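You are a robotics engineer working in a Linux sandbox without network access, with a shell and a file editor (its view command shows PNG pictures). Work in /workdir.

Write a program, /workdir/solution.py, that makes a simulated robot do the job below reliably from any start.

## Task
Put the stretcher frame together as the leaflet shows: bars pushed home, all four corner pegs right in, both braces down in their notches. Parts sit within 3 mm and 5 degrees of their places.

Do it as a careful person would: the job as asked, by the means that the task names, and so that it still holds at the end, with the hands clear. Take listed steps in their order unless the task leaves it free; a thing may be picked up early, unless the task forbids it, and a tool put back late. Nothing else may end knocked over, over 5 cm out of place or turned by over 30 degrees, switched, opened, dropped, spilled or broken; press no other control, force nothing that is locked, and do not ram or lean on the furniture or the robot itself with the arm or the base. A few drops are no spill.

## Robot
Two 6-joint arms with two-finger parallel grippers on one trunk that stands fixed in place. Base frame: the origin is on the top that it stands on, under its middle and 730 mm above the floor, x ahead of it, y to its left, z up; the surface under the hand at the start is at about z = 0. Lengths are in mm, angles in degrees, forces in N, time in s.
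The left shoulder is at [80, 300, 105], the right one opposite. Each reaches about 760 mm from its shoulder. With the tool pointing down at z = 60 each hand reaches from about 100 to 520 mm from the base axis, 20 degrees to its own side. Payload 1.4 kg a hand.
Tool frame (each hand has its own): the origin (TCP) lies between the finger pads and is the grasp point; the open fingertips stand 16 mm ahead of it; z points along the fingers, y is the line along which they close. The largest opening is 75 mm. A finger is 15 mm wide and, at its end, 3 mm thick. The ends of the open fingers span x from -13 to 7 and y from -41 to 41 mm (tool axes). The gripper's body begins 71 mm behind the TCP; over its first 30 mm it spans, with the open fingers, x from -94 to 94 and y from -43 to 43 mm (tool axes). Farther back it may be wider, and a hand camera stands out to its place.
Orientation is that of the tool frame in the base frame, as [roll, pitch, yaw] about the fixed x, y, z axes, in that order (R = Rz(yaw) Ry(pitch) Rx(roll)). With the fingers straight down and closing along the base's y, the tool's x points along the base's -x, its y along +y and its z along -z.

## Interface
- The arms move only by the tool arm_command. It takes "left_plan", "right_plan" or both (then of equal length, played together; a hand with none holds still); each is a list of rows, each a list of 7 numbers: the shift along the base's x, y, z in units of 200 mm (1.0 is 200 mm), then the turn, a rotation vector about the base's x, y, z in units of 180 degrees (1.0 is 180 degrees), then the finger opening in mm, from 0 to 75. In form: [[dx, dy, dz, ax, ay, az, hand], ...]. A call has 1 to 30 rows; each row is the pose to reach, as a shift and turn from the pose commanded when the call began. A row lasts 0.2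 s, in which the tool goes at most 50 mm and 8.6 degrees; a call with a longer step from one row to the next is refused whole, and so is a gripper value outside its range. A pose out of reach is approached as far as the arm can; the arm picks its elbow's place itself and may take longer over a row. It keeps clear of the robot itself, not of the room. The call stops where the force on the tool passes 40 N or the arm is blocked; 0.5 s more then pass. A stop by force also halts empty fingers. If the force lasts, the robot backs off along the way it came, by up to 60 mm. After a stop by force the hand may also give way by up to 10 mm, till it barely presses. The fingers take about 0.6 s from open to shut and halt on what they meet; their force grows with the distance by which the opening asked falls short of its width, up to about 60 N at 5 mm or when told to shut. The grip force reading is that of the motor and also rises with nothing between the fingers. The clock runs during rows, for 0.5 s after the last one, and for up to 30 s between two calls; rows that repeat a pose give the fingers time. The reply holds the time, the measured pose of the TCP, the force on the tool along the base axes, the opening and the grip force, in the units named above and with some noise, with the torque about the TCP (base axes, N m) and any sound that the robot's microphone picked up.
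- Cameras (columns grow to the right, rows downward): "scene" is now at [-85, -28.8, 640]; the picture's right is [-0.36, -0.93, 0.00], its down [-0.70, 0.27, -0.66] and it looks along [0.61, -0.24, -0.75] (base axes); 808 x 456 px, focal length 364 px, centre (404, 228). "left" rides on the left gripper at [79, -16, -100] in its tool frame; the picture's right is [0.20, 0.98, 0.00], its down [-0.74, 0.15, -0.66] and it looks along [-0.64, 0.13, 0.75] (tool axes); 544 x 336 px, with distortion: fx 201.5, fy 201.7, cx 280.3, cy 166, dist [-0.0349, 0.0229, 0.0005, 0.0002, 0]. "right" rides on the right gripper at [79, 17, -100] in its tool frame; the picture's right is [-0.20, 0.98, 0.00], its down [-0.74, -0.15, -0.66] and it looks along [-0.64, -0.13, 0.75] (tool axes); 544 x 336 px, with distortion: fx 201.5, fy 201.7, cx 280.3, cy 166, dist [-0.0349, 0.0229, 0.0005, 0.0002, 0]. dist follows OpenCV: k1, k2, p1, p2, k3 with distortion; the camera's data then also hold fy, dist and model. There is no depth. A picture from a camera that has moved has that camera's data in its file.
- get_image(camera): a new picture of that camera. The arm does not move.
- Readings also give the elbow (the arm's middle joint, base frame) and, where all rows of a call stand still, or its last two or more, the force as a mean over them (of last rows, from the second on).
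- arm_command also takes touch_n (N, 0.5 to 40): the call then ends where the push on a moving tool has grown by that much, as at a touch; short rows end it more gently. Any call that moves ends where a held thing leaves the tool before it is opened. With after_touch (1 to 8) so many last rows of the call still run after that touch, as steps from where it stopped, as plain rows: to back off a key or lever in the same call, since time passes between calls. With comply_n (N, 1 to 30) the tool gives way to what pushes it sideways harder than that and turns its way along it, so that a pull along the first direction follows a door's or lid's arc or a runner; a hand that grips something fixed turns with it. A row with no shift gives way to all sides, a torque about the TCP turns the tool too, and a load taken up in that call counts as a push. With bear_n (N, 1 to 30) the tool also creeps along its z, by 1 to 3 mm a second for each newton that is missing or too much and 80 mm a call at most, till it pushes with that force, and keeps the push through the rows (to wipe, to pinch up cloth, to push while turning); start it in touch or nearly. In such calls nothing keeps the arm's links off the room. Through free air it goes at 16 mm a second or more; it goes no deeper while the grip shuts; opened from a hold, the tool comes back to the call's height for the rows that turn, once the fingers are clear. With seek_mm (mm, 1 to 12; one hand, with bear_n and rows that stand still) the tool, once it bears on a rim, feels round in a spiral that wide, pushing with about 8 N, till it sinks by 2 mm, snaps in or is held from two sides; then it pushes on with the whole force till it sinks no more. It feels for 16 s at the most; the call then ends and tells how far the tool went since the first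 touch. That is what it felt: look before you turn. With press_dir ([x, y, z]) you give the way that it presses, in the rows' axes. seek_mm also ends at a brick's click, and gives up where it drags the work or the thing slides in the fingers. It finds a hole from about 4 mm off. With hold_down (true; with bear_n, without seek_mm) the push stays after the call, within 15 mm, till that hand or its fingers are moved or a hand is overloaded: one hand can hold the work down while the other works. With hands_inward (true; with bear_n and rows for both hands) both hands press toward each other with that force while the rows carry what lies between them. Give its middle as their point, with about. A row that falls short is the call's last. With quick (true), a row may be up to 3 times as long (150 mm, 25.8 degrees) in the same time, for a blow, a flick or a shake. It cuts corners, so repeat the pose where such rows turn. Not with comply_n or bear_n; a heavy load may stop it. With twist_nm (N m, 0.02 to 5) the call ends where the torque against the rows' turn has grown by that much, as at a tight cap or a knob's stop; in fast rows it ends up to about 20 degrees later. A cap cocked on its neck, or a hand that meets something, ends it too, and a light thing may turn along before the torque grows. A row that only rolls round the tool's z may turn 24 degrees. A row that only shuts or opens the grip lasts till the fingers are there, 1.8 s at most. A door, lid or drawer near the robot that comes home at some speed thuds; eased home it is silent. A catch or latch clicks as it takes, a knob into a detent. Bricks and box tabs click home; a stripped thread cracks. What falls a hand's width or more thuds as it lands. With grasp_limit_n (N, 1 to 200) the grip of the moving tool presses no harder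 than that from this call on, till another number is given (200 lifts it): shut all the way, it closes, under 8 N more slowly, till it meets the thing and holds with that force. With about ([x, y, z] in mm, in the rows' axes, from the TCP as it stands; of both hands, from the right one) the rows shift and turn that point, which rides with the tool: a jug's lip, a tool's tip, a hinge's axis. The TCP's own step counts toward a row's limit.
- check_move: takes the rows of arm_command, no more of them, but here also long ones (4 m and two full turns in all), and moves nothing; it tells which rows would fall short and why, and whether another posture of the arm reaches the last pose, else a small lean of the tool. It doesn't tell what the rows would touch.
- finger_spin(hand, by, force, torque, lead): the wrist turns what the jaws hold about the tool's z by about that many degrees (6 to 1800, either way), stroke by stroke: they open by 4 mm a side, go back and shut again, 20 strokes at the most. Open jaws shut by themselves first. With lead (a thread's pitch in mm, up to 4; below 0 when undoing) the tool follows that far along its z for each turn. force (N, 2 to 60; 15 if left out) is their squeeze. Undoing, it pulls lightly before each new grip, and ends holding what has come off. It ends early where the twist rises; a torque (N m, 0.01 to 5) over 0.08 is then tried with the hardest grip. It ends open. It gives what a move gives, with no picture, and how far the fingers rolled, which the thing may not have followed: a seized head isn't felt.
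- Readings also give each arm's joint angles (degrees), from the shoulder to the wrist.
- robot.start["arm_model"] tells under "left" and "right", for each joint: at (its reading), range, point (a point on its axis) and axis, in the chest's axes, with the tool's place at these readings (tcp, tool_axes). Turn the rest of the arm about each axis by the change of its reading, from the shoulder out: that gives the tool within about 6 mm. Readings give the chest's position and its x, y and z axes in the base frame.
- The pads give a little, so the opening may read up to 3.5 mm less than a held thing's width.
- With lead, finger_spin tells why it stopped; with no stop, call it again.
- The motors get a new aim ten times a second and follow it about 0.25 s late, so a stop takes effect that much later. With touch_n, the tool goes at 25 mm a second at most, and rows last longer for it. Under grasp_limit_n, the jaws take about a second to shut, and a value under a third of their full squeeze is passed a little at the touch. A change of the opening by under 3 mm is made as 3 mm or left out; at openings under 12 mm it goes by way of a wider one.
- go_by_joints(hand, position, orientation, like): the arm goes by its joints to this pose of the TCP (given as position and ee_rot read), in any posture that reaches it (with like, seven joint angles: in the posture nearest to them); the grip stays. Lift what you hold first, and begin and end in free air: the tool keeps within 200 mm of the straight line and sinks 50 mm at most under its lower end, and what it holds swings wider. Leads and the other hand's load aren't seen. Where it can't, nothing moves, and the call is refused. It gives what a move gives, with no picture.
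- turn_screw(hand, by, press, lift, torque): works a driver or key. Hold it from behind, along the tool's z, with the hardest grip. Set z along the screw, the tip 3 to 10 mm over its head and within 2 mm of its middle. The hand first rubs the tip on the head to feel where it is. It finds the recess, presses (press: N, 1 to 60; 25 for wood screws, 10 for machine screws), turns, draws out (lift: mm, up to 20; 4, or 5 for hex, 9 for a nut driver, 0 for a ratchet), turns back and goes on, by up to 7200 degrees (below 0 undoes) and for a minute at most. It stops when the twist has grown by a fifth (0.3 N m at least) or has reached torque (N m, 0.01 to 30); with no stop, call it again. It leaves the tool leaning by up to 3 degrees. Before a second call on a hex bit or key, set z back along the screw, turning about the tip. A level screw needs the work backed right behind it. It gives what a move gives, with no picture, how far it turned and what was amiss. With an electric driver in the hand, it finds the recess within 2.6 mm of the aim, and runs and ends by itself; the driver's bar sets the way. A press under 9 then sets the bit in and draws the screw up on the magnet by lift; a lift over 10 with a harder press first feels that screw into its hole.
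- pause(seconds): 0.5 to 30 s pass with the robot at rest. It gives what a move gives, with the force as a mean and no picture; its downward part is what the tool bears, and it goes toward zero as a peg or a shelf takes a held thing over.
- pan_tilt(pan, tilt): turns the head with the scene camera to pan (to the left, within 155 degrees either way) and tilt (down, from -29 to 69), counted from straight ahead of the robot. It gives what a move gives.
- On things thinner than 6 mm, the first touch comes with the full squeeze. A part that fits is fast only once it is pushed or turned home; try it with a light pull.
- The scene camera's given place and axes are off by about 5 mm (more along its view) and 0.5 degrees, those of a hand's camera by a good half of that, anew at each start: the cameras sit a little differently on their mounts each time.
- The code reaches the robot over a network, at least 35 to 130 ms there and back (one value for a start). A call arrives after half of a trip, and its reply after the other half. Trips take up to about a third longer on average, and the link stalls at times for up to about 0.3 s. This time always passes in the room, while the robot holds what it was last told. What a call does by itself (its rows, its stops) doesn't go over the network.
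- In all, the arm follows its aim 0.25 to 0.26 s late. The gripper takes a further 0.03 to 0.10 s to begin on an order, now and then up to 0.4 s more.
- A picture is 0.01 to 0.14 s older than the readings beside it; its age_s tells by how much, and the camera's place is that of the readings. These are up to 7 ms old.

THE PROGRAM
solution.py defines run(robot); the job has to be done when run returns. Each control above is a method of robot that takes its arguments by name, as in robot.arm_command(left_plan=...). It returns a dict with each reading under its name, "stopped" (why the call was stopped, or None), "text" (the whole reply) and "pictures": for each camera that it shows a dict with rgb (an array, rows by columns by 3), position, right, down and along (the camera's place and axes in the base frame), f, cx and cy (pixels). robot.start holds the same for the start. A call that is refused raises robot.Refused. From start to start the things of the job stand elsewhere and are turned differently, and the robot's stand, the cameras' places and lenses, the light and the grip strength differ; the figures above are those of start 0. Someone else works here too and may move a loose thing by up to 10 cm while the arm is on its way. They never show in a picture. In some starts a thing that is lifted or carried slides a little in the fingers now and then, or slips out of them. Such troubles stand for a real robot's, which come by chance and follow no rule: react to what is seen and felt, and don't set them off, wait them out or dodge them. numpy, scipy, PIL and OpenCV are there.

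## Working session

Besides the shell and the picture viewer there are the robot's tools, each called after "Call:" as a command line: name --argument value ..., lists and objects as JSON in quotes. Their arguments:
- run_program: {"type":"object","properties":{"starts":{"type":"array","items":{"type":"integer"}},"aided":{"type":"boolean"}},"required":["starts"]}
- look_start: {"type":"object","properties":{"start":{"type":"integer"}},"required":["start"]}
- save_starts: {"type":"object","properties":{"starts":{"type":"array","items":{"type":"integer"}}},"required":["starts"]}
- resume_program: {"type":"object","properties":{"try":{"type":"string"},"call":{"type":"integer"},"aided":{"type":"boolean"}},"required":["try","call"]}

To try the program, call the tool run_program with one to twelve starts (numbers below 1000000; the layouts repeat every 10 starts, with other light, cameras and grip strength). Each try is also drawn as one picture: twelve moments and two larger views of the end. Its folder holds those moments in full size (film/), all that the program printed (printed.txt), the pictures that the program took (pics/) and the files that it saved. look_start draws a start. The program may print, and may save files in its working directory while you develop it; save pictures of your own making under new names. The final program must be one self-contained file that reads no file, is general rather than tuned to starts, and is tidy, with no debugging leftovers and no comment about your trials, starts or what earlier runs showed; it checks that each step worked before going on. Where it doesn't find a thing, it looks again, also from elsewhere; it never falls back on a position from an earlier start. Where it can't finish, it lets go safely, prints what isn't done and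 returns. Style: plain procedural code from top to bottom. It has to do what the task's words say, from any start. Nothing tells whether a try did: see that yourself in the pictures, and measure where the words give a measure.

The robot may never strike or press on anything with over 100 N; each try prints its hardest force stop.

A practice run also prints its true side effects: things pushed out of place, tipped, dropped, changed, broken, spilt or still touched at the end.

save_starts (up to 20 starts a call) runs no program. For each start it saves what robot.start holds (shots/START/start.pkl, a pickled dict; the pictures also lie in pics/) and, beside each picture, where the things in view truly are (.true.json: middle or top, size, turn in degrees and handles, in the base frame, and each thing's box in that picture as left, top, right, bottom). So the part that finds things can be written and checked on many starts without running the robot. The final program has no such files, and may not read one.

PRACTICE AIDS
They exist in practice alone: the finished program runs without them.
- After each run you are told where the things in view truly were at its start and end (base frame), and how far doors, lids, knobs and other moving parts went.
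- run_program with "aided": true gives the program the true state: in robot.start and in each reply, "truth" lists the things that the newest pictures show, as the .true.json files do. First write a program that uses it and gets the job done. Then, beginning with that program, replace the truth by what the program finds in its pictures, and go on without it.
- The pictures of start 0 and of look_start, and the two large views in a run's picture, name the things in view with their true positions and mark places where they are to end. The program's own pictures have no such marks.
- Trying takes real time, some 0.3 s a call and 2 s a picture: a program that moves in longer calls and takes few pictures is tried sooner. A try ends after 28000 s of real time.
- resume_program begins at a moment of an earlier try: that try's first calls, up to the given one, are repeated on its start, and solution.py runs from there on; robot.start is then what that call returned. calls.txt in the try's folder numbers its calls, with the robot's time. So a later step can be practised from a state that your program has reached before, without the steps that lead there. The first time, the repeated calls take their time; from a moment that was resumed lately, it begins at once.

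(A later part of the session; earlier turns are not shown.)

```bash
cd /workdir; cat src/30_vision.py src/35_fingers.py
```

```text
# ---------------------------------------------------------------- fitting the shapes to a picture

COLOUR_SPREAD = np.array([.45, .1, .07])
GAMMA = 1.5


def camera_pose(picture):
    axes = np.c_[picture["right"], picture["down"], picture["along"]]
    return pose(picture["position"], Rotation.from_matrix(axes).as_matrix())


def make_view(picture, camera):
    rgb = picture["rgb"].astype(np.float32)
    r, g, b = np.log(np.moveaxis(rgb, 2, 0) + 8)
    return SimpleNamespace(rgb=rgb, light=(rgb / 255) ** GAMMA, tone=np.dstack([(r + g + b) / 3, r - b, g - r]), camera=camera, hidden=np.zeros(r.shape, np.uint8),
                           f=np.array([picture["f"], picture.get("fy", picture["f"])]), centre=np.array([picture["cx"], picture["cy"]]),
                           dist=np.array(picture.get("dist", np.zeros(5)), float))


def project(view, points):
    """Pixels of points that are given in the camera's frame."""
    x, y = (points[:, :2] / np.maximum(points[:, 2:], 1)).T
    k1, k2, p1, p2, k3 = view.dist
    r2 = np.minimum(x * x + y * y, 6)
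    k = 1 + r2 * (k1 + r2 * (k2 + r2 * k3))
    return view.centre + view.f * np.c_[x * k + 2 * p1 * x * y + p2 * (r2 + 2 * x * x), y * k + 2 * p2 * x * y + p1 * (r2 + 2 * y * y)]


def pixels_of(view, points):
    return project(view, place_of(inverse(view.camera), points))


def in_sight(view, pixels, border=2):
    h, w = view.hidden.shape
    u, v = np.round(np.clip(pixels, -1e4, 1e4)).astype(int).T
    inside = (u >= border) & (u < w - border) & (v >= border) & (v < h - border)
    return inside & (view.hidden[v.clip(0, h - 1), u.clip(0, w - 1)] == 0)


def cast(parts, origin, rays):
    """How far each ray goes (in ray lengths), and the colour that it should meet there: none behind the board, the first of the parts."""
    depth = origin[2] / np.maximum(-rays[:, 2], 1e-6)
    ground = place_of(inverse(parts[0].pose), origin + depth[:, None] * rays)
    colour = np.where(((ground[:, 1] < -165) | (np.abs(ground[:, 0]) > 560))[:, None], np.nan, TABLE)
    for part in parts:
        form, back = SHAPES[part.kind], inverse(part.pose)
        o, d = place_of(back, origin), rays @ back[:3, :3].T + 1e-12
        up = part.pose[2, :3]
        for low, high in form.boxes:
            a, b = (low - o) / d, (high - o) / d
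            enter = np.minimum(a, b)
            t = enter.max(1)
            hit = np.flatnonzero((t < np.maximum(a, b).min(1)) & (t > 0) & (t < depth))
            depth[hit] = t[hit]
            colour[hit] = np.where(np.abs(up[enter[hit].argmax(1)])[:, None] > .7, form.colour, form.side)
            p = o + t[hit, None] * d[hit]
            for x, z, radius in form.holes:
                colour[hit[(np.hypot(p[:, 0] - x, p[:, 1]) < radius) & (np.abs(p[:, 2] - z) < .01)]] = form.colour + 2 * SHADE
            if form.slot:
                x0, x1, y, z0, z1 = form.slot
                colour[hit[((np.abs(p) > (x0, -1, z0)) & (np.abs(p) < (x1, y, z1))).all(1)]] = form.colour + 2 * SHADE
        for radius, z0, z1 in form.rods:
            a, b = (d[:, :2] ** 2).sum(1), d[:, :2] @ o[:2]
            root = np.sqrt(np.maximum(b * b - a * (o[:2] @ o[:2] - radius ** 2), 0))
            ends = (np.array([[z0], [z1]]) - o[2]) / d[:, 2]
            t = np.maximum((-b - root) / a, ends.min(0))
            hit = np.flatnonzero((t < np.minimum((-b + root) / a, ends.max(0))) & (t > 0) & (t < depth))
            depth[hit] = t[hit]
            colour[hit] = np.where((t == ends.min(0))[hit, None], form.colour, form.side)
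    return depth, colour


def outline_of(part, eye):
    """A part's edge points in its own frame; a rod's flanks depend on where it is seen from."""
    form = SHAPES[part.kind]
    flank = unit(np.cross(Z, place_of(inverse(part.pose), eye)) + 1e-9)
    return np.vstack([form.edges] + [segment(s * r * flank + z0 * Z, s * r * flank + z1 * Z)
                                     for r, z0, z1 in form.rods for s in (-1, 1)])


def thin_out(view, points, steps, numbers, spacing):
    """Of edge points in the camera's frame, those in sight about `spacing` pixels apart; with their pixels and normals."""
    pixels = project(view, points)
    along = project(view, points + steps) - pixels
    length = np.linalg.norm(along, axis=1) + 1e-6
    every = 2 ** np.round(np.log2(spacing / length)).clip(0, 6)
    keep = np.flatnonzero((points[:, 2] > 20) & (numbers % every == 0) & in_sight(view, pixels))
    return keep, pixels[keep], along[keep, ::-1] * (1, -1) / length[keep, None]


def edge_samples(view, parts, spacing, outlines_only, ignored):
    """The edge points that should show in the picture, and the change of colour to expect across each."""
    eye, back = view.camera[:3, 3], inverse(view.camera)
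    rows = [outline_of(part, eye) for part in parts]
    owner = np.concatenate([np.full(len(r), i) for i, r in enumerate(rows)])
    points = np.vstack([place_of(back @ part.pose, r[:, :3]) for part, r in zip(parts, rows)])
    steps = np.vstack([r[:, 3:6] @ (back @ part.pose)[:3, :3].T for part, r in zip(parts, rows)])
    rows = np.vstack(rows)
    keep, pixels, normals = thin_out(view, points, steps, rows[:, 6], spacing)
    points, owner, crosswise = points[keep], owner[keep], np.abs(unit(rows[keep, 3:6])[:, 0]) < .8
    across = np.c_[normals / view.f, np.zeros(len(keep))]
    rays = np.vstack([points / points[:, 2:] + k * across for k in (0, -.6, .6, -2.2, 2.2)])
    depth, colour = cast(parts, eye, rays @ view.camera[:3, :3].T)
    colour = colour.reshape(5, -1, 3)
    change = (colour[2] - colour[1]) / COLOUR_SPREAD
    usable = (depth[:len(keep)] > points[:, 2] - 1) & (np.linalg.norm(change, axis=1) > .8)
    usable &= np.array([part not in ignored for part in parts])[owner]
    usable &= ~(colour[3:, :, :2] > (-.2, .3)).all((0, 2))  # between two wooden tops, a gap's far side would be taken for the edge
    lone = (colour[1] == colour[3]).all(1) & (colour[2] == colour[4]).all(1)
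    if outlines_only:
        change = (colour[4] - colour[3]) / COLOUR_SPREAD
        usable &= np.linalg.norm(change[:, 1:], axis=1) > 2.5
        change[:, 0] = 0
    else:
        usable &= lone | (np.linalg.norm(change[:, 1:], axis=1) > 2.5)
    change = change[usable]
    return SimpleNamespace(points=points[usable], owner=owner[usable], pixels=pixels[usable], normals=normals[usable],
                           crosswise=crosswise[usable], weight=np.where(lone, 1, .15)[usable], probe=change / COLOUR_SPREAD / (change ** 2).sum(1, keepdims=True))


def profiles(image, samples, offsets):
    """The picture's values along each sample's normal, smoothed along the edge."""
    line = samples.pixels[:, None] + offsets[None, :, None] * samples.normals[:, None]
    along = (samples.normals[:, ::-1] * (1, -1))[:, None]
    return sum(cv2.remap(image, (line + k * along).astype(np.float32), None, cv2.INTER_LINEAR, borderMode=cv2.BORDER_REPLICATE)
               for k in (-1, 0, 1)) / 3


def edge_candidates(view, samples, reach, count):
    """Up to `count` offsets (pixels) along each normal at which the expected edge may lie, and how well each matches."""
    step, rows = .5, np.arange(len(samples.pixels))[:, None]
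    offsets = np.arange(-reach - 3, reach + 3.1, step)
    tone = np.einsum("nkc,nc->nk", profiles(view.tone, samples, offsets), samples.probe)
    rise = tone[:, 6:] - tone[:, :-6]
    middle = offsets[3:-3]
    free = in_sight(view, (samples.pixels[:, None] + middle[None, :, None] * samples.normals[:, None]).reshape(-1, 2))
    peaks = np.where((rise >= np.roll(rise, 1, 1)) & (rise > np.roll(rise, -1, 1)) & free.reshape(rise.shape), rise, 0)[:, 3:-3]
    best = np.argsort(-peaks, axis=1)[:, :count]
    match = np.clip((peaks[rows, best] - .12) / .35, 0, 1)
    rgb = profiles(view.light, samples, offsets)
    slope = rgb[:, 2:] - rgb[:, :-2]
    at = best + 6
    way = rgb[rows, at + 4] - rgb[rows, at - 4]
    near = at[..., None] + np.arange(-4, 5)
    steep = np.einsum("nckd,ncd->nck", slope[rows[..., None], near - 1], way)
    steep = np.maximum(steep - .4 * steep[..., 2:-2].max(2, keepdims=True), 0) * np.hanning(13)[2:-2] + 1e-12
    return (steep * offsets[near]).sum(2) / steep.sum(2), match


def pixel_motion(view, samples, pivots):
    """How far each sample moves along its normal per mm and per degree of a motion about its pivot."""
    p, n = samples.points, samples.normals * view.f
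    pull = np.c_[n, -(n * p[:, :2]).sum(1) / p[:, 2]] / p[:, 2:] @ view.camera[:3, :3].T
    return np.c_[pull, np.radians(np.cross(place_of(view.camera, p) - pivots, pull))]


def settle(motion, offsets, match, weight, information, pull, step, widths, noise):
    """The step that draws the samples to their candidates, as the window about each narrows."""
    for width in widths:
        likeness = match * np.exp(-.5 * ((offsets - (motion @ step)[:, None]) / width) ** 2)
        total = likeness.sum(1) + 1e-9
        w = weight * total / (total + .25) / max(noise, width) ** 2
        normal = information + motion.T @ (motion * w[:, None])
        step = np.linalg.solve(normal, pull + motion.T @ (w * (likeness * offsets).sum(1) / total))
    return step, normal


def agreement(motion, offsets, match, steps, width):
    shifts = (steps @ motion.T).astype(np.float32)
    return (match * np.maximum(1 - ((offsets - shifts[..., None]) / (2 * width)) ** 2, 0)).max(-1)


def fit(view, parts, camera_spread, pivot, wide=True, ignored=()):
    """Moves the camera and the parts, each within its spread, till their edges lie on the picture's.

    A part with `held` set rides with the camera. Leaves in each part how many edge points were in sight and what share matched."""
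    n, random = len(parts), np.random.default_rng(0)
    prior = np.zeros((6 * n + 6, 6 * n + 6))
    for i, spread in enumerate([part.spread for part in parts] + [camera_spread]):
        prior[6 * i:6 * i + 6, 6 * i:6 * i + 6] = np.linalg.inv(spread)
    moved = np.zeros(6 * n + 6)
    normal = prior
    for part in parts:
        part.seen, part.share = 0, 0.
    for spacing, reach, widths in [(12, 36, (4, 3, 2, 2))][:wide] + [(7, 9, (4, 3, 2.5, 2, 1.5, 1)), (4, 3, (1.5, 1, .8, .6, .6))]:
        samples = edge_samples(view, parts, spacing, reach > 20, ignored)
        if len(samples.owner) < 10:
            break
        offsets, match = edge_candidates(view, samples, reach, 4 if reach > 20 else 2)
        motion = np.zeros((len(offsets), n + 1, 6))
        centres = np.array([part.pose[:3, 3] for part in parts])
        motion[np.arange(len(offsets)), samples.owner] = pixel_motion(view, samples, centres[samples.owner])
        loose = np.array([not part.held for part in parts])[samples.owner]
        motion[:, n] = -pixel_motion(view, samples, pivot) * loose[:, None]
        motion = motion.reshape(len(offsets), -1)
        starts = [np.zeros(6 * n + 6)]
        if reach > 20:
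            tries = random.multivariate_normal(np.zeros(len(prior)), np.linalg.inv(prior), 600, method="cholesky")
            tries *= random.uniform(.2, 1.2, (600, 1))
            starts += list(tries[np.argsort(-agreement(motion, offsets, match, tries, 4).sum(1))[:7]])
        results = [settle(motion, offsets, match, samples.weight if reach < 20 else 1, prior, -prior @ moved, s, widths, .7) for s in starts]
        step, normal = max(results, key=lambda r: agreement(motion, offsets, match, r[0], 1.5).sum() - .5 * r[0] @ prior @ r[0])
        moved += step
        for i, part in enumerate(parts):
            part.pose = nudged(part.pose, step[6 * i:6 * i + 6])
            if part.held:
                part.pose = nudged(part.pose, step[-6:], pivot)
        view.camera = nudged(view.camera, step[-6:], pivot)
        good = agreement(motion, offsets, match, step, .6) > .3
        for i, part in enumerate(parts):
            weight = samples.weight * (samples.owner == i)
            across = weight * samples.crosswise
            part.seen, part.share = weight.sum(), min(weight @ good / max(weight.sum(), 1), (across @ good + 4) / (across.sum() + 4))
        view.debug = (samples, offsets, match, motion, step, good)
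    spread = np.linalg.inv(normal)
    for i, part in enumerate(parts):
        part.spread = spread[6 * i:6 * i + 6, 6 * i:6 * i + 6]
    return spread[-6:, -6:]


def spread_of(*sigmas):
    return np.diag(np.square(np.maximum(sigmas, 1e-3)))


def lying(mm, degrees):
    return spread_of(mm, mm, .05, .02, .02, degrees)


@dataclass(eq=False)
class Part:
    kind: str
    pose: np.ndarray
    spread: np.ndarray
    home: np.ndarray = None  # its pose in the finished frame
    seat: tuple = None  # the part that it sits in, and its pose there
    held: bool = False
    lost: bool = False
    seen: float = 0
    share: float = 0

# ---------------------------------------------------------------- the fingers in their own camera's picture
# Points of a finger: x and z of the tool frame, y outward from its pad.

FINGER = np.array([(6.6, 24.6, -52), (7.2, 7.3, -11.7), (6.6, 2.8, 15.7), (6.6, .1, 15.7), (-5.5, -.35, 14.3), (-59.2, 2.8, -45)])
FINGER_ROOT = np.array([(7, 26, -52), (7, 24, -71), (7, 2, -71), (-59, 2, -71), (-59, 24, -71)])
GRIPPER_BODY = np.array([(x, y, z) for x, z in ((6, -63), (6, -110), (-60, -66), (-60, -110)) for y in (-45, 45)], float)


def finger_points(points, side, opening):
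    return (points + (0, opening / 2, 0)) * (1, side, 1)


def hide_gripper(view, mount, opening, margin=5):
    """Marks the pixels that the gripper covers."""
    blocks = [finger_points(p, side, opening) for side in (-1, 1) for p in (FINGER[1:], np.vstack([FINGER[:2], FINGER[-1:], FINGER_ROOT]))]
    for block in blocks + [GRIPPER_BODY]:
        corners = project(view, place_of(inverse(mount), block))
        cv2.fillConvexPoly(view.hidden, cv2.convexHull(np.round(corners * 8).astype(np.int32)), 1, shift=3)
    view.hidden = cv2.dilate(view.hidden, np.ones((margin, margin)))


def finger_samples(view, opening):
    """Points of the fingers' outline, where the picture should go from dark to light."""
    back, rows, inner = inverse(view.camera), [], []
    for side in (-1, 1):
        corners = finger_points(FINGER, side, opening)
        pad_shows = side * view.camera[1, 3] < opening / 2 - 3
        for i in (0, 1, 2, 3, 4) if pad_shows else (0, 1, 2):
            rows.append(segment(corners[i], corners[i + 1], .5))
            inner.append(np.tile(finger_points(np.array([0, 3, -10.]), side, opening), (len(rows[-1]), 1)))
    rows, inner = np.vstack(rows), np.vstack(inner)
    points = place_of(back, rows[:, :3])
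    keep, pixels, normals = thin_out(view, points, rows[:, 3:6] @ back[:3, :3].T, rows[:, 6], 2)
    normals *= np.sign(((pixels - pixels_of(view, inner[keep])) * normals).sum(1, keepdims=True))
    keep, pixels, normals = (a[pixels[:, 1] < view.centre[1] + 75] for a in (keep, pixels, normals))
    return SimpleNamespace(points=points[keep], pixels=pixels, normals=normals, probe=np.tile([1.2, 0, 0], (len(keep), 1)))


def fit_mount(picture, mount, opening):
    """Where the camera truly sits on the gripper, by the fingers' outline in its picture."""
    view, moved = make_view(picture, mount), np.zeros(6)
    prior = np.linalg.inv(spread_of(3, 3, 3, .35, .35, .35))
    for reach, widths in ((16, (10, 7, 5, 3, 2)), (5, (2, 1.5, 1)), (3, (1, .7, .7))):
        samples = finger_samples(view, opening)
        offsets, match = edge_candidates(view, samples, reach, 2)
        motion = -pixel_motion(view, samples, view.camera[:3, 3])
        step, _ = settle(motion, offsets, match, 1, prior, -prior @ moved, np.zeros(6), widths, .7)
        view.camera = nudged(view.camera, step)
        moved += step
    return view.camera
```

```bash
cd /workdir; cat src/40_arm.py src/45_search.py
```

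```text
# ---------------------------------------------------------------- the arms
# "Read" poses are those of the motors; "true" poses are those that the hand's camera shows.

JOINTS = [0, 1, 3, 4, 5, 6]
BACKLASH = np.array([.15, 0, 0, 0, .14, .05])  # degrees either way, of the joints that gravity doesn't preload
FLEX = .04  # how far a link gives, as a share of its motor's lag
DOWN = np.diag([-1., 1, -1])


class Trouble(Exception):
    """A step went wrong."""


def read_pose(reply, hand):
    return pose(reply[hand + "_position"], Rotation.from_euler("xyz", reply[hand + "_ee_rot"], degrees=True).as_matrix())


def new_arm(robot, hand):
    start = robot.start
    model, chest = start["arm_model"][hand], np.round(start["chest position"]) * Z
    pick = lambda key: np.array(model[key], float)[JOINTS]
    arm = SimpleNamespace(robot=robot, hand=hand, zero=pick("at"), limits=pick("range"), points=pick("point") + chest, axes=unit(pick("axis")),
                          tool=pose(model["tcp"] + chest, Rotation.from_matrix(np.transpose(model["tool_axes"])).as_matrix()),
                          lag=np.outer((1, -1), (.55, 1.2, 1., .85, .85, .85)), way=np.zeros(6), taken_up=np.zeros(6), sightings=[], learned=None,
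                          load=None, grip=75., mount=inverse(read_pose(start, hand)) @ camera_pose(start["pictures"][hand]))
    arm.aim = arm.motors = np.array(start[hand + "_joint angles"])[JOINTS]
    take_reading(arm, start)
    return arm


def links(arm, q):
    """The tool's pose at these joint angles, and each joint's place and axis."""
    R, t, points, axes = np.eye(3), np.zeros(3), np.zeros((6, 3)), np.zeros((6, 3))
    for i in range(6):
        points[i], axes[i] = R @ arm.points[i] + t, R @ arm.axes[i]
        R = R @ turn(arm.axes[i], q[i] - arm.zero[i])
        t = points[i] - R @ arm.points[i]
    return pose(t, R) @ arm.tool, points, axes


def forward(arm, q):
    """The tool's pose at these joint angles, and its motion (mm, degrees) per degree of each joint."""
    T, points, axes = links(arm, q)
    return T, np.vstack([np.radians(np.cross(axes, T[:3, 3] - points)).T, axes.T])


def joints_for(arm, goal, q=None):
    """The joint angles for a read pose, or None if it is beyond the arm's length."""
    if q is None:
        bearing = np.degrees(np.arctan2(*(goal[:2, 3] - arm.points[0, :2])[::-1])) * arm.axes[0, 2]
        q = np.array([bearing, 25, 85, 60, 90, 0])
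        q[5] = yaw_of(inverse(forward(arm, q)[0]) @ goal) * np.sign(arm.axes[5] @ arm.tool[:3, 2])
    scale = np.array([1, 1, 1, 4, 4, 4])
    for _ in range(25):
        T, J = forward(arm, q)
        miss, J = gap(goal, T) * scale, J * scale[:, None]
        if norm(miss) < .01:
            return q
        step = np.linalg.solve(J.T @ J + .001 * np.eye(6), J.T @ miss)
        q = q + step * min(1, 20 / np.abs(step).max())
    return None


def leeway(arm, q):
    """Degrees left to the nearest joint stop or to a stretched elbow."""
    return -1 if q is None else min((q - arm.limits[:, 0]).min(), (arm.limits[:, 1] - q).min(), q[2] - 22)


def take_reading(arm, reply):
    """Takes the joints' angles from a reply: the motors', less what backlash and flex have swallowed."""
    angles = np.array(reply[arm.hand + "_joint angles"])[JOINTS]
    motors = joints_for(arm, read_pose(reply, arm.hand), angles)
    motors = angles if motors is None else motors
    arm.taken_up, arm.motors = np.clip(arm.taken_up + motors - arm.motors, -BACKLASH, BACKLASH), motors
    arm.q = motors - arm.taken_up - FLEX * np.clip(arm.aim - motors, -4, 4)
    arm.read = forward(arm, arm.q)[0]
    arm.opening, arm.force = reply[arm.hand + "_opening"], np.array(reply[arm.hand + "_ft_force"])


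# The difference between true and read poses is learned from the pictures, as a Gaussian process over postures and time.

def error_terms(arm, q):
    T, J = forward(arm, q)
    base = np.eye(6)
    base[:3, 3:] = np.radians(np.cross(np.eye(3), T[:3, 3] - arm.points[0])).T
    return np.c_[J * 1.5, base * (6, 6, 3, 1, 1, 1), np.kron(np.eye(2), T[:3, :3]) * (1, 1, 1, .4, .4, .4)], J


def error_covariance(a, b):
    """a, b: (joint angles, count of the sighting, fixed terms, Jacobians), each an array over sightings."""
    apart = (((a[0][:, None] - b[0][None]) * (1, 1, 1, 1, 1, .4)) ** 2).sum(2)
    drift = .5 ** 2 * np.exp(-apart / 5000) + .14 ** 2 * np.exp(-np.sqrt(apart) / 20 - np.abs(a[1][:, None] - b[1][None]) / 2)
    rows = lambda terms: terms.reshape(6 * len(terms), -1)
    return rows(a[2]) @ rows(b[2]).T + np.kron(drift, np.ones((6, 6))) * (rows(a[3]) @ rows(b[3]).T)


def learn_error(arm, true, spread):
    count = arm.sightings[-1][1] + 1 if arm.sightings else 0
    arm.sightings = arm.sightings[-69:] + [(arm.q, count, *error_terms(arm, arm.q), gap(true, arm.read), spread)]
    columns = [np.array(c) for c in zip(*arm.sightings)]
    covariance = error_covariance(columns, columns)
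    for i, noise in enumerate(columns[5]):
        covariance[6 * i:6 * i + 6, 6 * i:6 * i + 6] += noise + spread_of(.1, .1, .1, .04, .04, .04)
    arm.learned = columns, np.linalg.solve(covariance, columns[4].ravel()), covariance


def error_at(arm, q):
    if arm.learned is None:
        return np.zeros(6)
    columns, weights, _ = arm.learned
    here = [np.array([c]) for c in (q, columns[1][-1], *error_terms(arm, q))]
    return error_covariance(here, columns) @ weights


def error_spread(arm):
    """How unsure the tool's true pose is before the next sighting."""
    here = [np.array([c]) for c in (arm.q, arm.sightings[-1][1] + 1 if arm.sightings else 0, *error_terms(arm, arm.q))]
    spread = error_covariance(here, here)
    if arm.learned is not None:
        link = error_covariance(here, arm.learned[0])
        spread = spread - link @ np.linalg.solve(arm.learned[2], link.T)
    return spread


def true_pose(arm):
    return nudged(arm.read, error_at(arm, arm.q))


def joints_for_true(arm, goal, q=None):
    for _ in range(2):
        rough = joints_for(arm, goal, q) if q is None else q
        q = None if rough is None else joints_for(arm, nudged(goal, -error_at(arm, rough)), rough)
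        if q is None:
            return None
    return q


def send(arm, aims, rest=3):
    """Plays these joint aims, one a row, and holds the last for `rest` rows more."""
    rows, last = [], arm.aim
    for aim in aims:
        aim = np.clip(aim, arm.limits[:, 0] + .3, arm.limits[:, 1] - .3)
        step = gap(forward(arm, aim)[0], forward(arm, last)[0])
        count = int(max(norm(step[:3]) / 42, norm(step[3:]) / 7.5)) + 1
        rows += list(np.linspace(last, aim, count + 1)[1:])
        last = aim
    rows += [last] * rest
    for first in range(0, len(rows), 30):
        origin = forward(arm, arm.aim)[0]
        plan = [[*(gap(forward(arm, q)[0], origin) / (200, 200, 200, 180, 180, 180)).tolist(), arm.grip] for q in rows[first:first + 30]]
        reply = arm.robot.arm_command(**{arm.hand + "_plan": plan})
        arm.aim = rows[first:first + 30][-1]
        take_reading(arm, reply)
        if arm.load and arm.grip == 0 and arm.opening < 4:
            arm.load.held, arm.load.lost, arm.load = False, True, None
            reply = {"stopped": "what it held has slipped out"}
        if reply["stopped"]:
            arm.aim = arm.motors
            raise Trouble(f"the {arm.hand} arm stopped: {reply['stopped']}")


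def lag_for(arm, way):
    return np.where(way > 0, arm.lag[0], np.where(way < 0, arm.lag[1], arm.aim - arm.q))


def follow(arm, path, free=True, rest=4):
    """Takes the joints along the path, aiming ahead of each by as much as its friction holds it back."""
    aims, turning_point, begin = [], arm.q.copy(), arm.q.copy()
    way = np.zeros(6)
    for q in path:
        goes = np.abs(q - turning_point) > np.where((q - turning_point) * way > 0, 0, .06)
        way = np.where(goes, np.sign(q - turning_point), way)
        turning_point = np.where(goes, q, turning_point)
        aims.append(turning_point + lag_for(arm, way))
    last_leg = path[-1] - (path[-6] if len(path) > 5 else begin)
    send(arm, aims, rest)
    arm.way = np.where(way != 0, way, arm.way)
    if free:
        for j in np.flatnonzero((last_leg * way > .5) & (np.abs(arm.q - path[-1]) < 1)):
            arm.lag[int(way[j] < 0), j] += .3 * (path[-1][j] - arm.q[j])


def trim(arm, q, slack, point=(0, 0, 0), rounds=5):
    """Works the joints through their friction till a point of the tool is within `slack` (3 mm, 3 degrees) of where the angles q put it."""
    goal = forward(arm, q)[0] @ pose(point)
    for _ in range(rounds):
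        miss = gap(goal, arm.read @ pose(point)) / slack
        if max(norm(miss[:3]), norm(miss[3:])) < 1 or np.abs(arm.aim - arm.q).max() > 3:
            return
        J = forward(arm, arm.q)[1]
        J[:3] += np.radians(np.cross(J[3:].T, arm.read[:3, :3] @ point)).T
        J /= np.array(slack)[:, None]
        best, step = np.inf, None
        for chosen in range(1, 64):
            used = (chosen >> np.arange(6)) & 1
            trial = np.linalg.solve((J * used).T @ (J * used) + .05 * np.eye(6), (J * used).T @ miss)
            unsure = np.array([.08, .13, .13, .08, .06, .08]) * used * np.where(trial * arm.way > 0, 1, 1.6)
            cost = ((miss - J @ trial) ** 2).sum() + ((J * unsure) ** 2).sum()
            if cost < best:
                best, step = cost, trial
        way = np.sign(step) * (np.abs(step) > .01)
        onward = arm.aim + step + np.abs(way) * (way * BACKLASH - arm.taken_up)
        aim = np.where((way * arm.way > 0) | (way == 0), onward, arm.q + step + .85 * lag_for(arm, way))
        arm.way = np.where(way != 0, way, arm.way)
        send(arm, [(arm.aim + aim) / 2, aim], 3)


def straight_path(arm, q, end, pace):
    """Joint angles that take the tool straight from those given to a read pose, `pace` mm a row; None if the arm can't."""
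    begin, least = forward(arm, q)[0], min(leeway(arm, q), 0)
    step, path = gap(end, begin), []
    for share in np.linspace(0, 1, int(max(norm(step[:3]), 4 * norm(step[3:])) / pace) + 2)[1:]:
        q = joints_for(arm, nudged(begin, share * step), q)
        if q is None or leeway(arm, q) < least - .5:
            return None
        path.append(q)
    return path


def glide(arm, goal, pace=8, free=True):
    """Takes the tool to a true pose, in a straight line if it can."""
    end = joints_for_true(arm, goal)
    if leeway(arm, end) < 0:
        raise Trouble(f"the arm can't reach {goal[:3, 3].round()}")
    path = straight_path(arm, arm.q, forward(arm, end)[0], pace)
    if path is None:
        path = list(np.linspace(arm.q, end, int(6 * np.abs(end - arm.q).max() / pace) + 2)[1:])
    follow(arm, path, free)


def set_grip(arm, opening):
    if opening != arm.grip:
        arm.grip = float(opening)
        send(arm, [], 5)


def take_up_aim(arm):
    """Brings the arm's commanded pose, which no reading tells, to a known one just above where the tool is."""
    for rise in (6, 2, 0):
        T = lifted(arm.read, rise)
        q = joints_for(arm, T, arm.q)
        if leeway(arm, q) > 0:
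            angles = Rotation.from_matrix(T[:3, :3]).as_euler("xyz", degrees=True)
            reply = arm.robot.go_by_joints(hand=arm.hand, position=T[:3, 3].tolist(), orientation=angles.tolist())
            arm.aim = q
            take_reading(arm, reply)
            return


# ---------------------------------------------------------------- searching pictures for the board and the parts

def scene_view(robot, arms):
    """A new picture of the head's camera, with the pixels that the arms cover marked."""
    picture = robot.get_image(camera="scene")["pictures"]["scene"]
    view = make_view(picture, camera_pose(picture))
    for arm in arms:
        tool, points, _ = links(arm, arm.q)
        chain = np.vstack([points[0] * (1, 1, 0), points[1:], place_of(tool, [(-30, 0, -85), (70, 0, -115), (-10, 0, -70), (0, 0, -15)])])
        if arm.load and arm.load.kind != "peg":
            chain = np.vstack([chain, place_of(tool @ arm.in_hand, [(-120, 0, 0), (120, 0, 0)])])
        for centre in place_of(inverse(view.camera), np.linspace(chain[:-1], chain[1:], 12).reshape(-1, 3)):
            if centre[2] > 60:
                cv2.circle(view.hidden, project(view, centre[None])[0].astype(int).tolist(), int(56 * view.f[0] * norm(centre) / centre[2] ** 2), 1, -1)
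    return view


def ground_grid(origin, half_x, half_y, cell):
    """Points of the plane z = 0 of a pose, as rows by columns by 3."""
    x, y = np.meshgrid(np.arange(-half_x, half_x + 1, cell), np.arange(-half_y, half_y + 1, cell))
    return place_of(origin, np.dstack([x, y, 0 * x]))


def tones_at(view, points):
    """The colours that the picture shows at a grid of points; not a number where they are out of sight."""
    local = place_of(inverse(view.camera), points.reshape(-1, 3))
    pixels = project(view, local)
    tone = cv2.remap(view.tone, pixels.reshape(*points.shape[:2], 2).astype(np.float32), None, cv2.INTER_LINEAR)
    tone[~(in_sight(view, pixels) & (local[:, 2] > 30)).reshape(points.shape[:2])] = np.nan
    return tone


def covers(part, points, margin=0):
    """Which points lie over or under the part."""
    local = np.abs(place_of(inverse(part.pose), points))
    length, width = SIZES[part.kind][:2]
    return (local[..., 0] < length / 2 + margin) & (local[..., 1] < width / 2 + margin)


def best_rectangle(evidence, grid, length, width, weights):
    """The score and flat pose of the best rectangle; `weights` tells what the evidence within each margin about it counts."""
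    cell = norm(grid[0, 1] - grid[0, 0])
    middle = (np.array(evidence.shape[::-1]) - 1) / 2
    side = int(2 * norm(middle)) + 1
    size = lambda margin: tuple(2 * round((mm / 2 + margin) / cell) for mm in (length, width))
    total = lambda image, margin: cv2.boxFilter(image, -1, size(margin), normalize=False, borderType=cv2.BORDER_CONSTANT)
    best = (-np.inf, None, 0)
    for angle in np.arange(0, 180, 1.5):
        warp = cv2.getRotationMatrix2D(tuple(middle), angle, 1)
        warp[:, 2] += side / 2 - middle
        turned = cv2.warpAffine(evidence.astype(np.float32), warp, (side, side))
        _, score, _, at = cv2.minMaxLoc(sum(weight * total(turned, margin) for margin, weight in weights.items()))
        if score > best[0]:
            best = (score, cv2.invertAffineTransform(warp) @ (at[0] - .5, at[1] - .5, 1), angle)
    score, (column, row), angle = best
    across, down = grid[0, 1] - grid[0, 0], grid[1, 0] - grid[0, 0]
    return score * cell ** 2, flat_pose(*(grid[0, 0] + column * across + row * down), angle + np.degrees(np.arctan2(across[1], across[0])))


def find_board(view):
    """The grey board on the wooden table, or None."""
    grid = ground_grid(pose((400, 0, BOARD_TOP)), 360, 960, 6)
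    warmth = tones_at(view, grid)[..., 1]
    if np.isfinite(warmth).mean() < .1:
        return None
    evidence = np.nan_to_num(np.clip((np.nanpercentile(warmth[:, :70], 75) - .33 - warmth) / .12, -1, 1))
    _, where = best_rectangle(evidence, grid, *SIZES["board"][:2], {-24: -1, 0: 2, 24: -1})
    board = Part("board", flat_pose(*where[:2, 3], 0, wrap(yaw_of(where) - 90, 180) + 90), lying(12, 1.5))
    fit(view, [board], spread_of(.01, .01, 4, .3, .3, .01), view.camera[:3, 3])
    return board if board.seen > 60 and board.share > .5 else None


def evidence_of(kind, views, board, grid):
    """For each point of the grid: up to 1 where a part of this kind shows over it, down to -1 where none does."""
    total, on_board = np.zeros(grid.shape[:2]), covers(board, grid, -4)
    for view in views:
        low, high = (tones_at(view, grid + z * Z) for z in (2, SIZES[kind][2] - 1))
        ground = low[on_board & np.isfinite(low[..., 0])]
        if len(ground) < 500:
            continue
        grey = np.median(ground[ground[:, 1] < np.percentile(ground[:, 1], 70)], axis=0)
        channel, step = (2, .14) if kind == "holder" else (1, .2)
        total += np.nan_to_num(np.clip((np.minimum(low, high)[..., channel] - grey[channel] - step) / step * 1.7, -1, 1))
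    return np.clip(total, -1, 1) * (on_board | (kind == "holder"))


def search(views, board, known, kinds):
    """Rough poses of parts of these kinds, as (kind, pose, share of it that shows), apart from the parts that are known."""
    grid = ground_grid(lifted(board.pose, BOARD_TOP), 480, 210, 3)
    evidence = {kind: evidence_of(kind, views, board, grid) for kind in kinds}
    free, kinds, found = np.ones(grid.shape[:2]), list(kinds), []
    for part in known:
        free[covers(part, grid, 3) & (part.kind != "peg")] = 0
    best = {kind: (np.inf, None) for kind in kinds}
    while kinds:
        fresh = set()
        while (kind := max(kinds, key=lambda k: best[k][0])) not in fresh:
            best[kind] = best_rectangle(evidence[kind] * free, grid, *SIZES[kind][:2], {0: 1.5, 6: -.5})
            fresh.add(kind)
        inside = covers(Part(kind, best[kind][1], None), grid)
        found.append((kind, best[kind][1], (evidence[kind] * free)[inside].mean()))
        free[cv2.dilate(inside.astype(np.uint8), np.ones((3, 3))) > 0] = 0
        kinds.remove(kind)
    return found
```

```bash
cd /workdir; cat src/50_look.py
```

```text
# ---------------------------------------------------------------- keeping track of the parts

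def spread_about(frame, spread, part):
    """A spread that is given in a frame's axes and about its origin, in the base's axes and about the part's origin."""
    change = np.kron(np.eye(2), frame[:3, :3])
    change[:3, 3:] = np.radians(np.cross(frame[:3, :3].T, part.pose[:3, 3] - frame[:3, 3])).T
    return change @ spread @ change.T


def unsettle(parts, mm, degrees):
    for part in parts:
        part.spread = part.spread + lying(mm, degrees)


def expect_parts(work, tool):
    """Sets where each part should be by now, and how unsure that is."""
    arm = work.arm
    for part in work.parts[1:]:
        if part.held:
            part.pose, part.spread = tool @ arm.in_hand, spread_about(tool, arm.play, part)
        elif part.seat:
            part.pose, part.spread, part.lost = part.seat[0].pose @ part.seat[1], spread_of(1, 1, .1, .3, .3, .01), part.seat[0].lost
        else:
            unsettle([part], .15, .06)


def hand_view(arm, picture, tool):
    view = make_view(picture, tool @ arm.mount)
    hide_gripper(view, arm.mount, arm.opening)
    return view


def look(work, *needed):
    """Fits the parts to a new picture of the hand's camera, and so learns where the hand truly is.

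    Parts that don't match are first given more room to have moved, and then left out."""
    arm = work.arm
    picture, tool = arm.robot.get_image(camera=arm.hand)["pictures"][arm.hand], true_pose(arm)
    expect_parts(work, tool)
    parts = [part for part in work.parts if not part.lost]
    before = [(part, part.pose, part.spread) for part in parts]
    doubt, seen, astray = 2 * error_spread(arm) + spread_of(2, 2, 1.5, .6, .6, .6), tool, []
    for attempt in range(4):
        for part, where, spread in before:
            part.pose, part.spread = seen @ arm.in_hand if part.held else where, spread
        for part in astray:
            if attempt == 2:
                part.spread = part.spread + (spread_about(seen, spread_of(5, .3, 4, .5, 8, .5), part) if part.held else lying(7, 3))
            if attempt == 3:
                part.lost = not part.held and (part in needed or part.seen > 60 and part.share < .3)
        view = hand_view(arm, picture, seen)
        spread = fit(view, [part for part in parts if not part.lost], doubt, seen[:3, 3], ignored=astray if attempt == 3 else ())
        seen = view.camera @ inverse(arm.mount)
        DEBUG(work, view, parts, gap(seen, tool), picture)
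        astray = [part for part in parts[1:] if part.seen > 15 and part.share < .6 and (not part.seat or part in needed)]
        if not astray:
            break
    if sum(part.seen * part.share for part in parts if not part.held and not part.lost) < 40:
        raise Trouble("the hand's camera shows too little of what should be there")
    learn_error(arm, seen, spread)
    if arm.load:
        arm.in_hand = inverse(seen) @ arm.load.pose
    for part in needed:
        if part.lost:
            if part.seat and not part.seat[0].lost:
                part.seat = None
            raise Trouble(f"the {part.kind} isn't where it was")


def post(work, bearing, reach=330, height=135):
    """The tool pointing down, high over the board, at this bearing from the arm's foot."""
    R = turn(Z, bearing)
    return pose(work.arm.points[0] * (1, 1, 0) + R @ (reach, 0, height), R @ DOWN)


def survey(work, attempt):
    """Pictures of the head's camera with the arm to one side and then to the other, so that one shows what the other hides.

    Later attempts turn the head, put the arm elsewhere and use the hand's camera too."""
    arm, views = work.arm, []
    if attempt:
        x, y, _ = work.board.pose[:3, 3]
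        arm.robot.pan_tilt(pan=float(np.degrees(np.arctan2(y, x + 85)) + 12 * (-1) ** attempt), tilt=50.)
    for bearing in sorted([(-42, 42), (-30, 0, 55), (-55, -10, 30)][attempt % 3], reverse=bool(arm.q[0] > 0)):
        glide(arm, post(work, bearing), 30)
        views.append(scene_view(arm.robot, work.arms))
        if attempt and arm.learned and not arm.load:
            views.append(hand_view(arm, arm.robot.get_image(camera=arm.hand)["pictures"][arm.hand], true_pose(arm)))
    return views


def find_parts(work, kinds, attempt):
    """Searches the board for parts of these kinds; gives those that were found."""
    views = survey(work, attempt)
    known = [part for part in work.parts if not part.lost and not part.held]
    for view in views:
        fit(view, [replace(part) for part in known], spread_of(5, 5, 6, .5, .5, .5), view.camera[:3, 3])
    found = [Part(kind, where, lying(4, 1.5)) for kind, where, shows in search(views, work.board, known[1:], kinds) if shows > .25]
    matches = np.zeros((len(found), 2))
    for view in views:
        fit(view, [replace(part) for part in known] + found, spread_of(.5, .5, .5, .05, .05, .05), view.camera[:3, 3], False)
        matches += np.reshape([(part.seen, part.seen * part.share) for part in found], (-1, 2))
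        DEBUG(work, view, found, 0)
    for part in found:
        part.spread = lying(2.5, .8)
    return [part for part, (seen, matched) in zip(found, matches) if seen > 25 and matched > .6 * seen]


def find_lost(work):
    """Searches for the parts that weren't where they should be."""
    for attempt in range(4):
        lost = [part for part in work.parts if part.lost and part.kind != "peg"]
        if not lost:
            return
        if attempt == 3:
            raise Trouble(f"the {lost[0].kind} is nowhere to be seen")
        rise(work)
        for found in find_parts(work, [part.kind for part in lost], attempt):
            part = min((part for part in lost if part.lost and part.kind == found.kind), key=lambda part: norm(part.pose[:3, 3] - found.pose[:3, 3]))
            off_from(found, part.pose)
            DEBUG_NOTE("found", NAME(work, part), xyy(part.pose), "->", xyy(found.pose))
            part.pose, part.spread, part.lost = found.pose, found.spread, False
```

```bash
cd /workdir; cat src/60_hand.py
```

```text
# ---------------------------------------------------------------- taking, setting down and pushing

ROUGH, FINE = (1.5, 1.5, 1.2, 1, 1, 1), (.7, .7, .7, .5, .5, .3)
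CLEAR = BOARD_TOP + 48  # what is this high passes over everything
HALF_TURN = pose(rotation=turn(Z, 180))
ELBOW_BENDS = (48, 36, 0)  # the straighter the elbow, the less finely the arm moves


def grasp_pose(along, tilt, tips):
    """The tool on a part, its camera toward the part's -x, leaning by `tilt`, with the fingertips `tips` over the part's underside."""
    R = turn(Y, -tilt) @ DOWN
    tip = FINGER[3:5] @ R.T
    return pose((along - tip[:, 0].mean(), 0, tips - tip[:, 2].min()), R)


def reach_to(arm, *poses, bend=0):
    """The least leeway that the joints have in these true poses, with the elbow bent by so much at least."""
    least = np.inf
    for T in poses:
        q = joints_for_true(arm, T)
        least = min(least, leeway(arm, q) if q is None or q[2] > bend else -1)
        if least < 0:
            break
    return least


def can_carry(arm, pick, place, lift, bend):
    """Whether the tool reaches both poses and can cross from one to the other, `lift` higher, in a straight line."""
    over = lifted(pick, lift), lifted(place, lift)
    if reach_to(arm, pick, place, bend=bend) < 1.5 or reach_to(arm, *over) < 1.5:
        return False
    return straight_path(arm, joints_for_true(arm, over[0]), forward(arm, joints_for_true(arm, over[1]))[0], 60) is not None


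def high_over(arm, tool):
    """The tool's pose lifted till it and its load pass over everything, or as far as the arm can."""
    points = place_of(tool, FINGER[3:5])
    if arm.load:
        points = np.vstack([points, place_of(tool @ arm.in_hand, SHAPES[arm.load.kind].edges[:, :3])])
    lifts = np.linspace(max(CLEAR - points[:, 2].min(), 0), 0, 17)
    return lifted(tool, next((mm for mm in lifts if reach_to(arm, lifted(tool, mm)) > 1), 0))


def rise(work):
    here = true_pose(work.arm)
    high = high_over(work.arm, here)
    if high[2, 3] > here[2, 3] + 4:
        glide(work.arm, high, 4 if work.arm.load else 8)


def travel(work, goal, opening=None):
    """Rises, crosses over everything and stops over the goal."""
    rise(work)
    if opening is not None:
        work.arm.grip = float(opening)
    glide(work.arm, high_over(work.arm, goal), 25)


def servo(work, aim, needed, slack, point=(0, 0, 0)):
    """Brings the tool to the pose that `aim` gives for the parts as last seen; looks and corrects till it is within the slack."""
    arm = work.arm
    for _ in range(4):
        if norm(gap(aim(), true_pose(arm))[:3]) > 3:
            glide(arm, aim(), 6)
        q = joints_for_true(arm, aim(), arm.q)
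        if q is not None:
            trim(arm, q, slack, point)
        look(work, *needed)
        miss = gap(aim() @ pose(point), true_pose(arm) @ pose(point)) / slack
        if max(norm(miss[:3]), norm(miss[3:])) < 1.3:
            return
    if norm(miss[:3] * slack[:3]) > 4:
        raise Trouble("the hand doesn't get to where it should")


def approach(work, aim, needed, opening, over, slack):
    """Brings the hand down to the pose that `aim` gives, with a stop `over` mm above it; the needed parts are watched on the way."""
    travel(work, aim(), opening)
    look(work, *needed)
    servo(work, lambda: lifted(aim(), over), needed, ROUGH)
    glide(work.arm, lifted(aim(), over / 2), 5)
    look(work, *needed)
    servo(work, aim, needed, slack)


def pick_up(work, part, grasp):
    arm, (_, width, height) = work.arm, SIZES[part.kind]
    needed = [part.seat[0], part] if part.seat else [part]
    approach(work, lambda: part.pose @ grasp, needed, width + 22, height + 3, FINE if part.kind == "peg" else ROUGH)
    set_grip(arm, 0)
    if abs(arm.opening + 1.5 - width) > 4:
        grasped = arm.opening
        set_grip(arm, width + 22)
        part.lost = True
        raise Trouble(f"the fingers shut to {grasped} mm, not on the {part.kind}")
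    arm.load, part.held, part.seat, arm.in_hand = part, True, None, inverse(true_pose(arm)) @ part.pose
    arm.play = spread_of(.3, .5, .3, .5, 1, .1) if part.kind == "peg" else spread_of(.5, 1, .3, 1, .3, 1)
    look(work)


def sink(work, mm):
    """Lowers the hand slowly and straight from where it is."""
    glide(work.arm, lifted(true_pose(work.arm), -mm), 1.5, False)


def wriggle(arm, goal, pivot, sway, twist, rows=24):
    """Takes the tool slowly to a true pose, swaying in circles and twisting about the upright through a point of it."""
    begin, q, path = arm.read, arm.q, []
    step = gap(nudged(goal, -error_at(arm, q)), begin)
    for k in range(1, rows + 1):
        centre, fade = nudged(begin, step * min(1, 1.4 * k / rows)), min(1, k / 2, (rows - k) / 3)
        swing = np.array([sway * np.cos(k * np.pi / 4), sway * np.sin(k * np.pi / 4), 0, 0, 0, twist * np.sin(k * np.pi / 6)])
        q = joints_for(arm, nudged(centre, fade * swing, place_of(centre, pivot)), q)
        if q is None:
            raise Trouble("the arm is at the end of its reach")
        path.append(q)
    follow(arm, path, False)


def work_in(arm, goal, pivot, sway, twist):
    """Wriggles what the hand holds down into its seat, in strokes so short that it never presses hard; gives how high it stays."""
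    above, stalls = lambda: true_pose(arm)[2, 3] - goal[2, 3], 0
    while stalls < 2 and (before := above()) > .3:
        wriggle(arm, lifted(goal, max(before - 5, -1.5)), pivot, sway, twist)
        stalls = 0 if before - above() > .8 else stalls + 1
        DEBUG_STROKE(above(), arm.force)
    return above()


def let_go(work):
    """Stops pressing and opens the fingers off what they hold, which is taken to stand where it is."""
    arm, part = work.arm, work.arm.load
    send(arm, [arm.motors], 1)
    part.pose, arm.way = true_pose(arm) @ arm.in_hand, np.zeros(6)
    arm.load, part.held = None, False
    set_grip(arm, SIZES[part.kind][1] + 16)


def lay_flat(part, height=BOARD_TOP):
    part.pose, part.spread = flat_pose(*part.pose[:2, 3], height, yaw_of(part.pose)), lying(1.5, .7)


def overlap(part, other, margin=0):
    """Whether the parts come within the margin of each other, seen from above."""
    length, width, _ = SIZES[other.kind]
    return covers(part, ground_grid(other.pose, length / 2 - 1, width / 2 - 1, 5), margin).any()


def fingers_fit(work, part, along):
    """Whether the open fingers find room beside the part."""
    half = SIZES[part.kind][1] / 2
    points = place_of(part.pose, [(along + x, s * (half + y), 0) for x in (-12, 0, 12) for y in (8, 17) for s in (-1, 1)])
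    return not any(covers(other, points, 1).any() for other in work.parts[1:] if other is not part and not other.lost)


def plan_carry(work, part, goal, best, lift):
    """A grasp on the part, the nearer to `best` along it the better, and the way round in which it can then go to the goal; or None."""
    arm = work.arm
    if part.held:
        ways = [way for way in (np.eye(4), HALF_TURN) if reach_to(arm, goal @ way @ inverse(arm.in_hand)) > 0]
        return (None, max(ways, key=lambda way: (goal @ way)[:3, 0] @ part.pose[:3, 0])) if ways else None
    end = min(SIZES[part.kind][0] / 2 - 35, 115) - 15 * (part.kind == "short bar")
    alongs = [s * a for a in np.linspace(26, end, 5) for s in (-1, 1)] + [best]
    options = sorted((abs(along - best) + 1.5 * abs(tilt) + 40 * rank, along, tilt, bend)
                     for along in alongs for tilt in range(-20, 41, 10) for rank, bend in enumerate(ELBOW_BENDS))
    for _, along, tilt, bend in options:
        for flip in (np.eye(4), HALF_TURN):
            grasp = flip @ grasp_pose(along, tilt, 2.5 if "brace" in part.kind else 4)
            for way in (flip, flip @ HALF_TURN):
                if fingers_fit(work, part, along * flip[0, 0]) and can_carry(arm, part.pose @ grasp, goal @ way @ grasp, lift, bend):
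                    return grasp, way
    return None


def take(work, part, goal, best, lift):
    """Takes the part, unless it is in the hand; gives the way round in which it is to go to the goal."""
    plan = plan_carry(work, part, goal, best, lift)
    if plan is None:
        raise Trouble(f"the hand can't take the {part.kind} to its place")
    if not part.held:
        pick_up(work, part, plan[0])
    return plan[1]


def bring(work, aim, needed):
    """Lifts the part in the hand and carries it over the pose that `aim` gives."""
    rise(work)
    look(work)
    travel(work, aim(0))
    look(work, *needed)


def set_down(work, goal, needed):
    """Sets the part in the hand down on the board, at the pose that `goal` gives."""
    arm, part = work.arm, work.arm.load
    aim = lambda mm: lifted(goal(), mm) @ inverse(arm.in_hand)
    bring(work, aim, needed)
    servo(work, lambda: aim(24), needed, ROUGH)
    servo(work, lambda: aim(3), needed, FINE, arm.in_hand[:3, 3])
    sink(work, part.pose[2, 3] - goal()[2, 3] + .5)
    let_go(work)
    lay_flat(part)
    rise(work)
    look(work, *needed, part)


def push_pose(tilt, tips, face):
    """The tool with the fingers' fronts against the plane x = 0, of a face this high, to push toward -x."""
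    tool = grasp_pose(0, tilt, tips)
    front = place_of(tool, np.linspace(FINGER[2], FINGER[1], 60))
    return pose((-front[front[:, 2] <= face, 0].min(), 0, 0)) @ tool


def push(work, part, contact, distance, opening=70, tips=4, room=5):
    """Slides a part by so far with the fingers' fronts; `contact` gives the pose on its face whose -x is the way to go."""
    arm = work.arm
    for tilt in range(0, 41, 5):
        tool = push_pose(tilt, tips, BAR_TOP)
        aim = lambda mm: contact() @ pose((-mm, 0, 0)) @ tool
        if reach_to(arm, lifted(aim(-room), BAR_TOP + 12 - tips), aim(-room), aim(distance)) > 1.5:
            break
    else:
        raise Trouble(f"the hand can't get behind the {part.kind}")
    approach(work, lambda: aim(-room), [part], opening, BAR_TOP + 3 - tips, (.8, .8, 1, .7, .7, .2))
    end, back, way = aim(distance), aim(distance - room), -contact()[:3, 0]
    glide(arm, end, 2.5, False)
    glide(arm, back, 3, False)
    part.pose = pose(max(distance - 2, 0) * way) @ part.pose
    rise(work)
```

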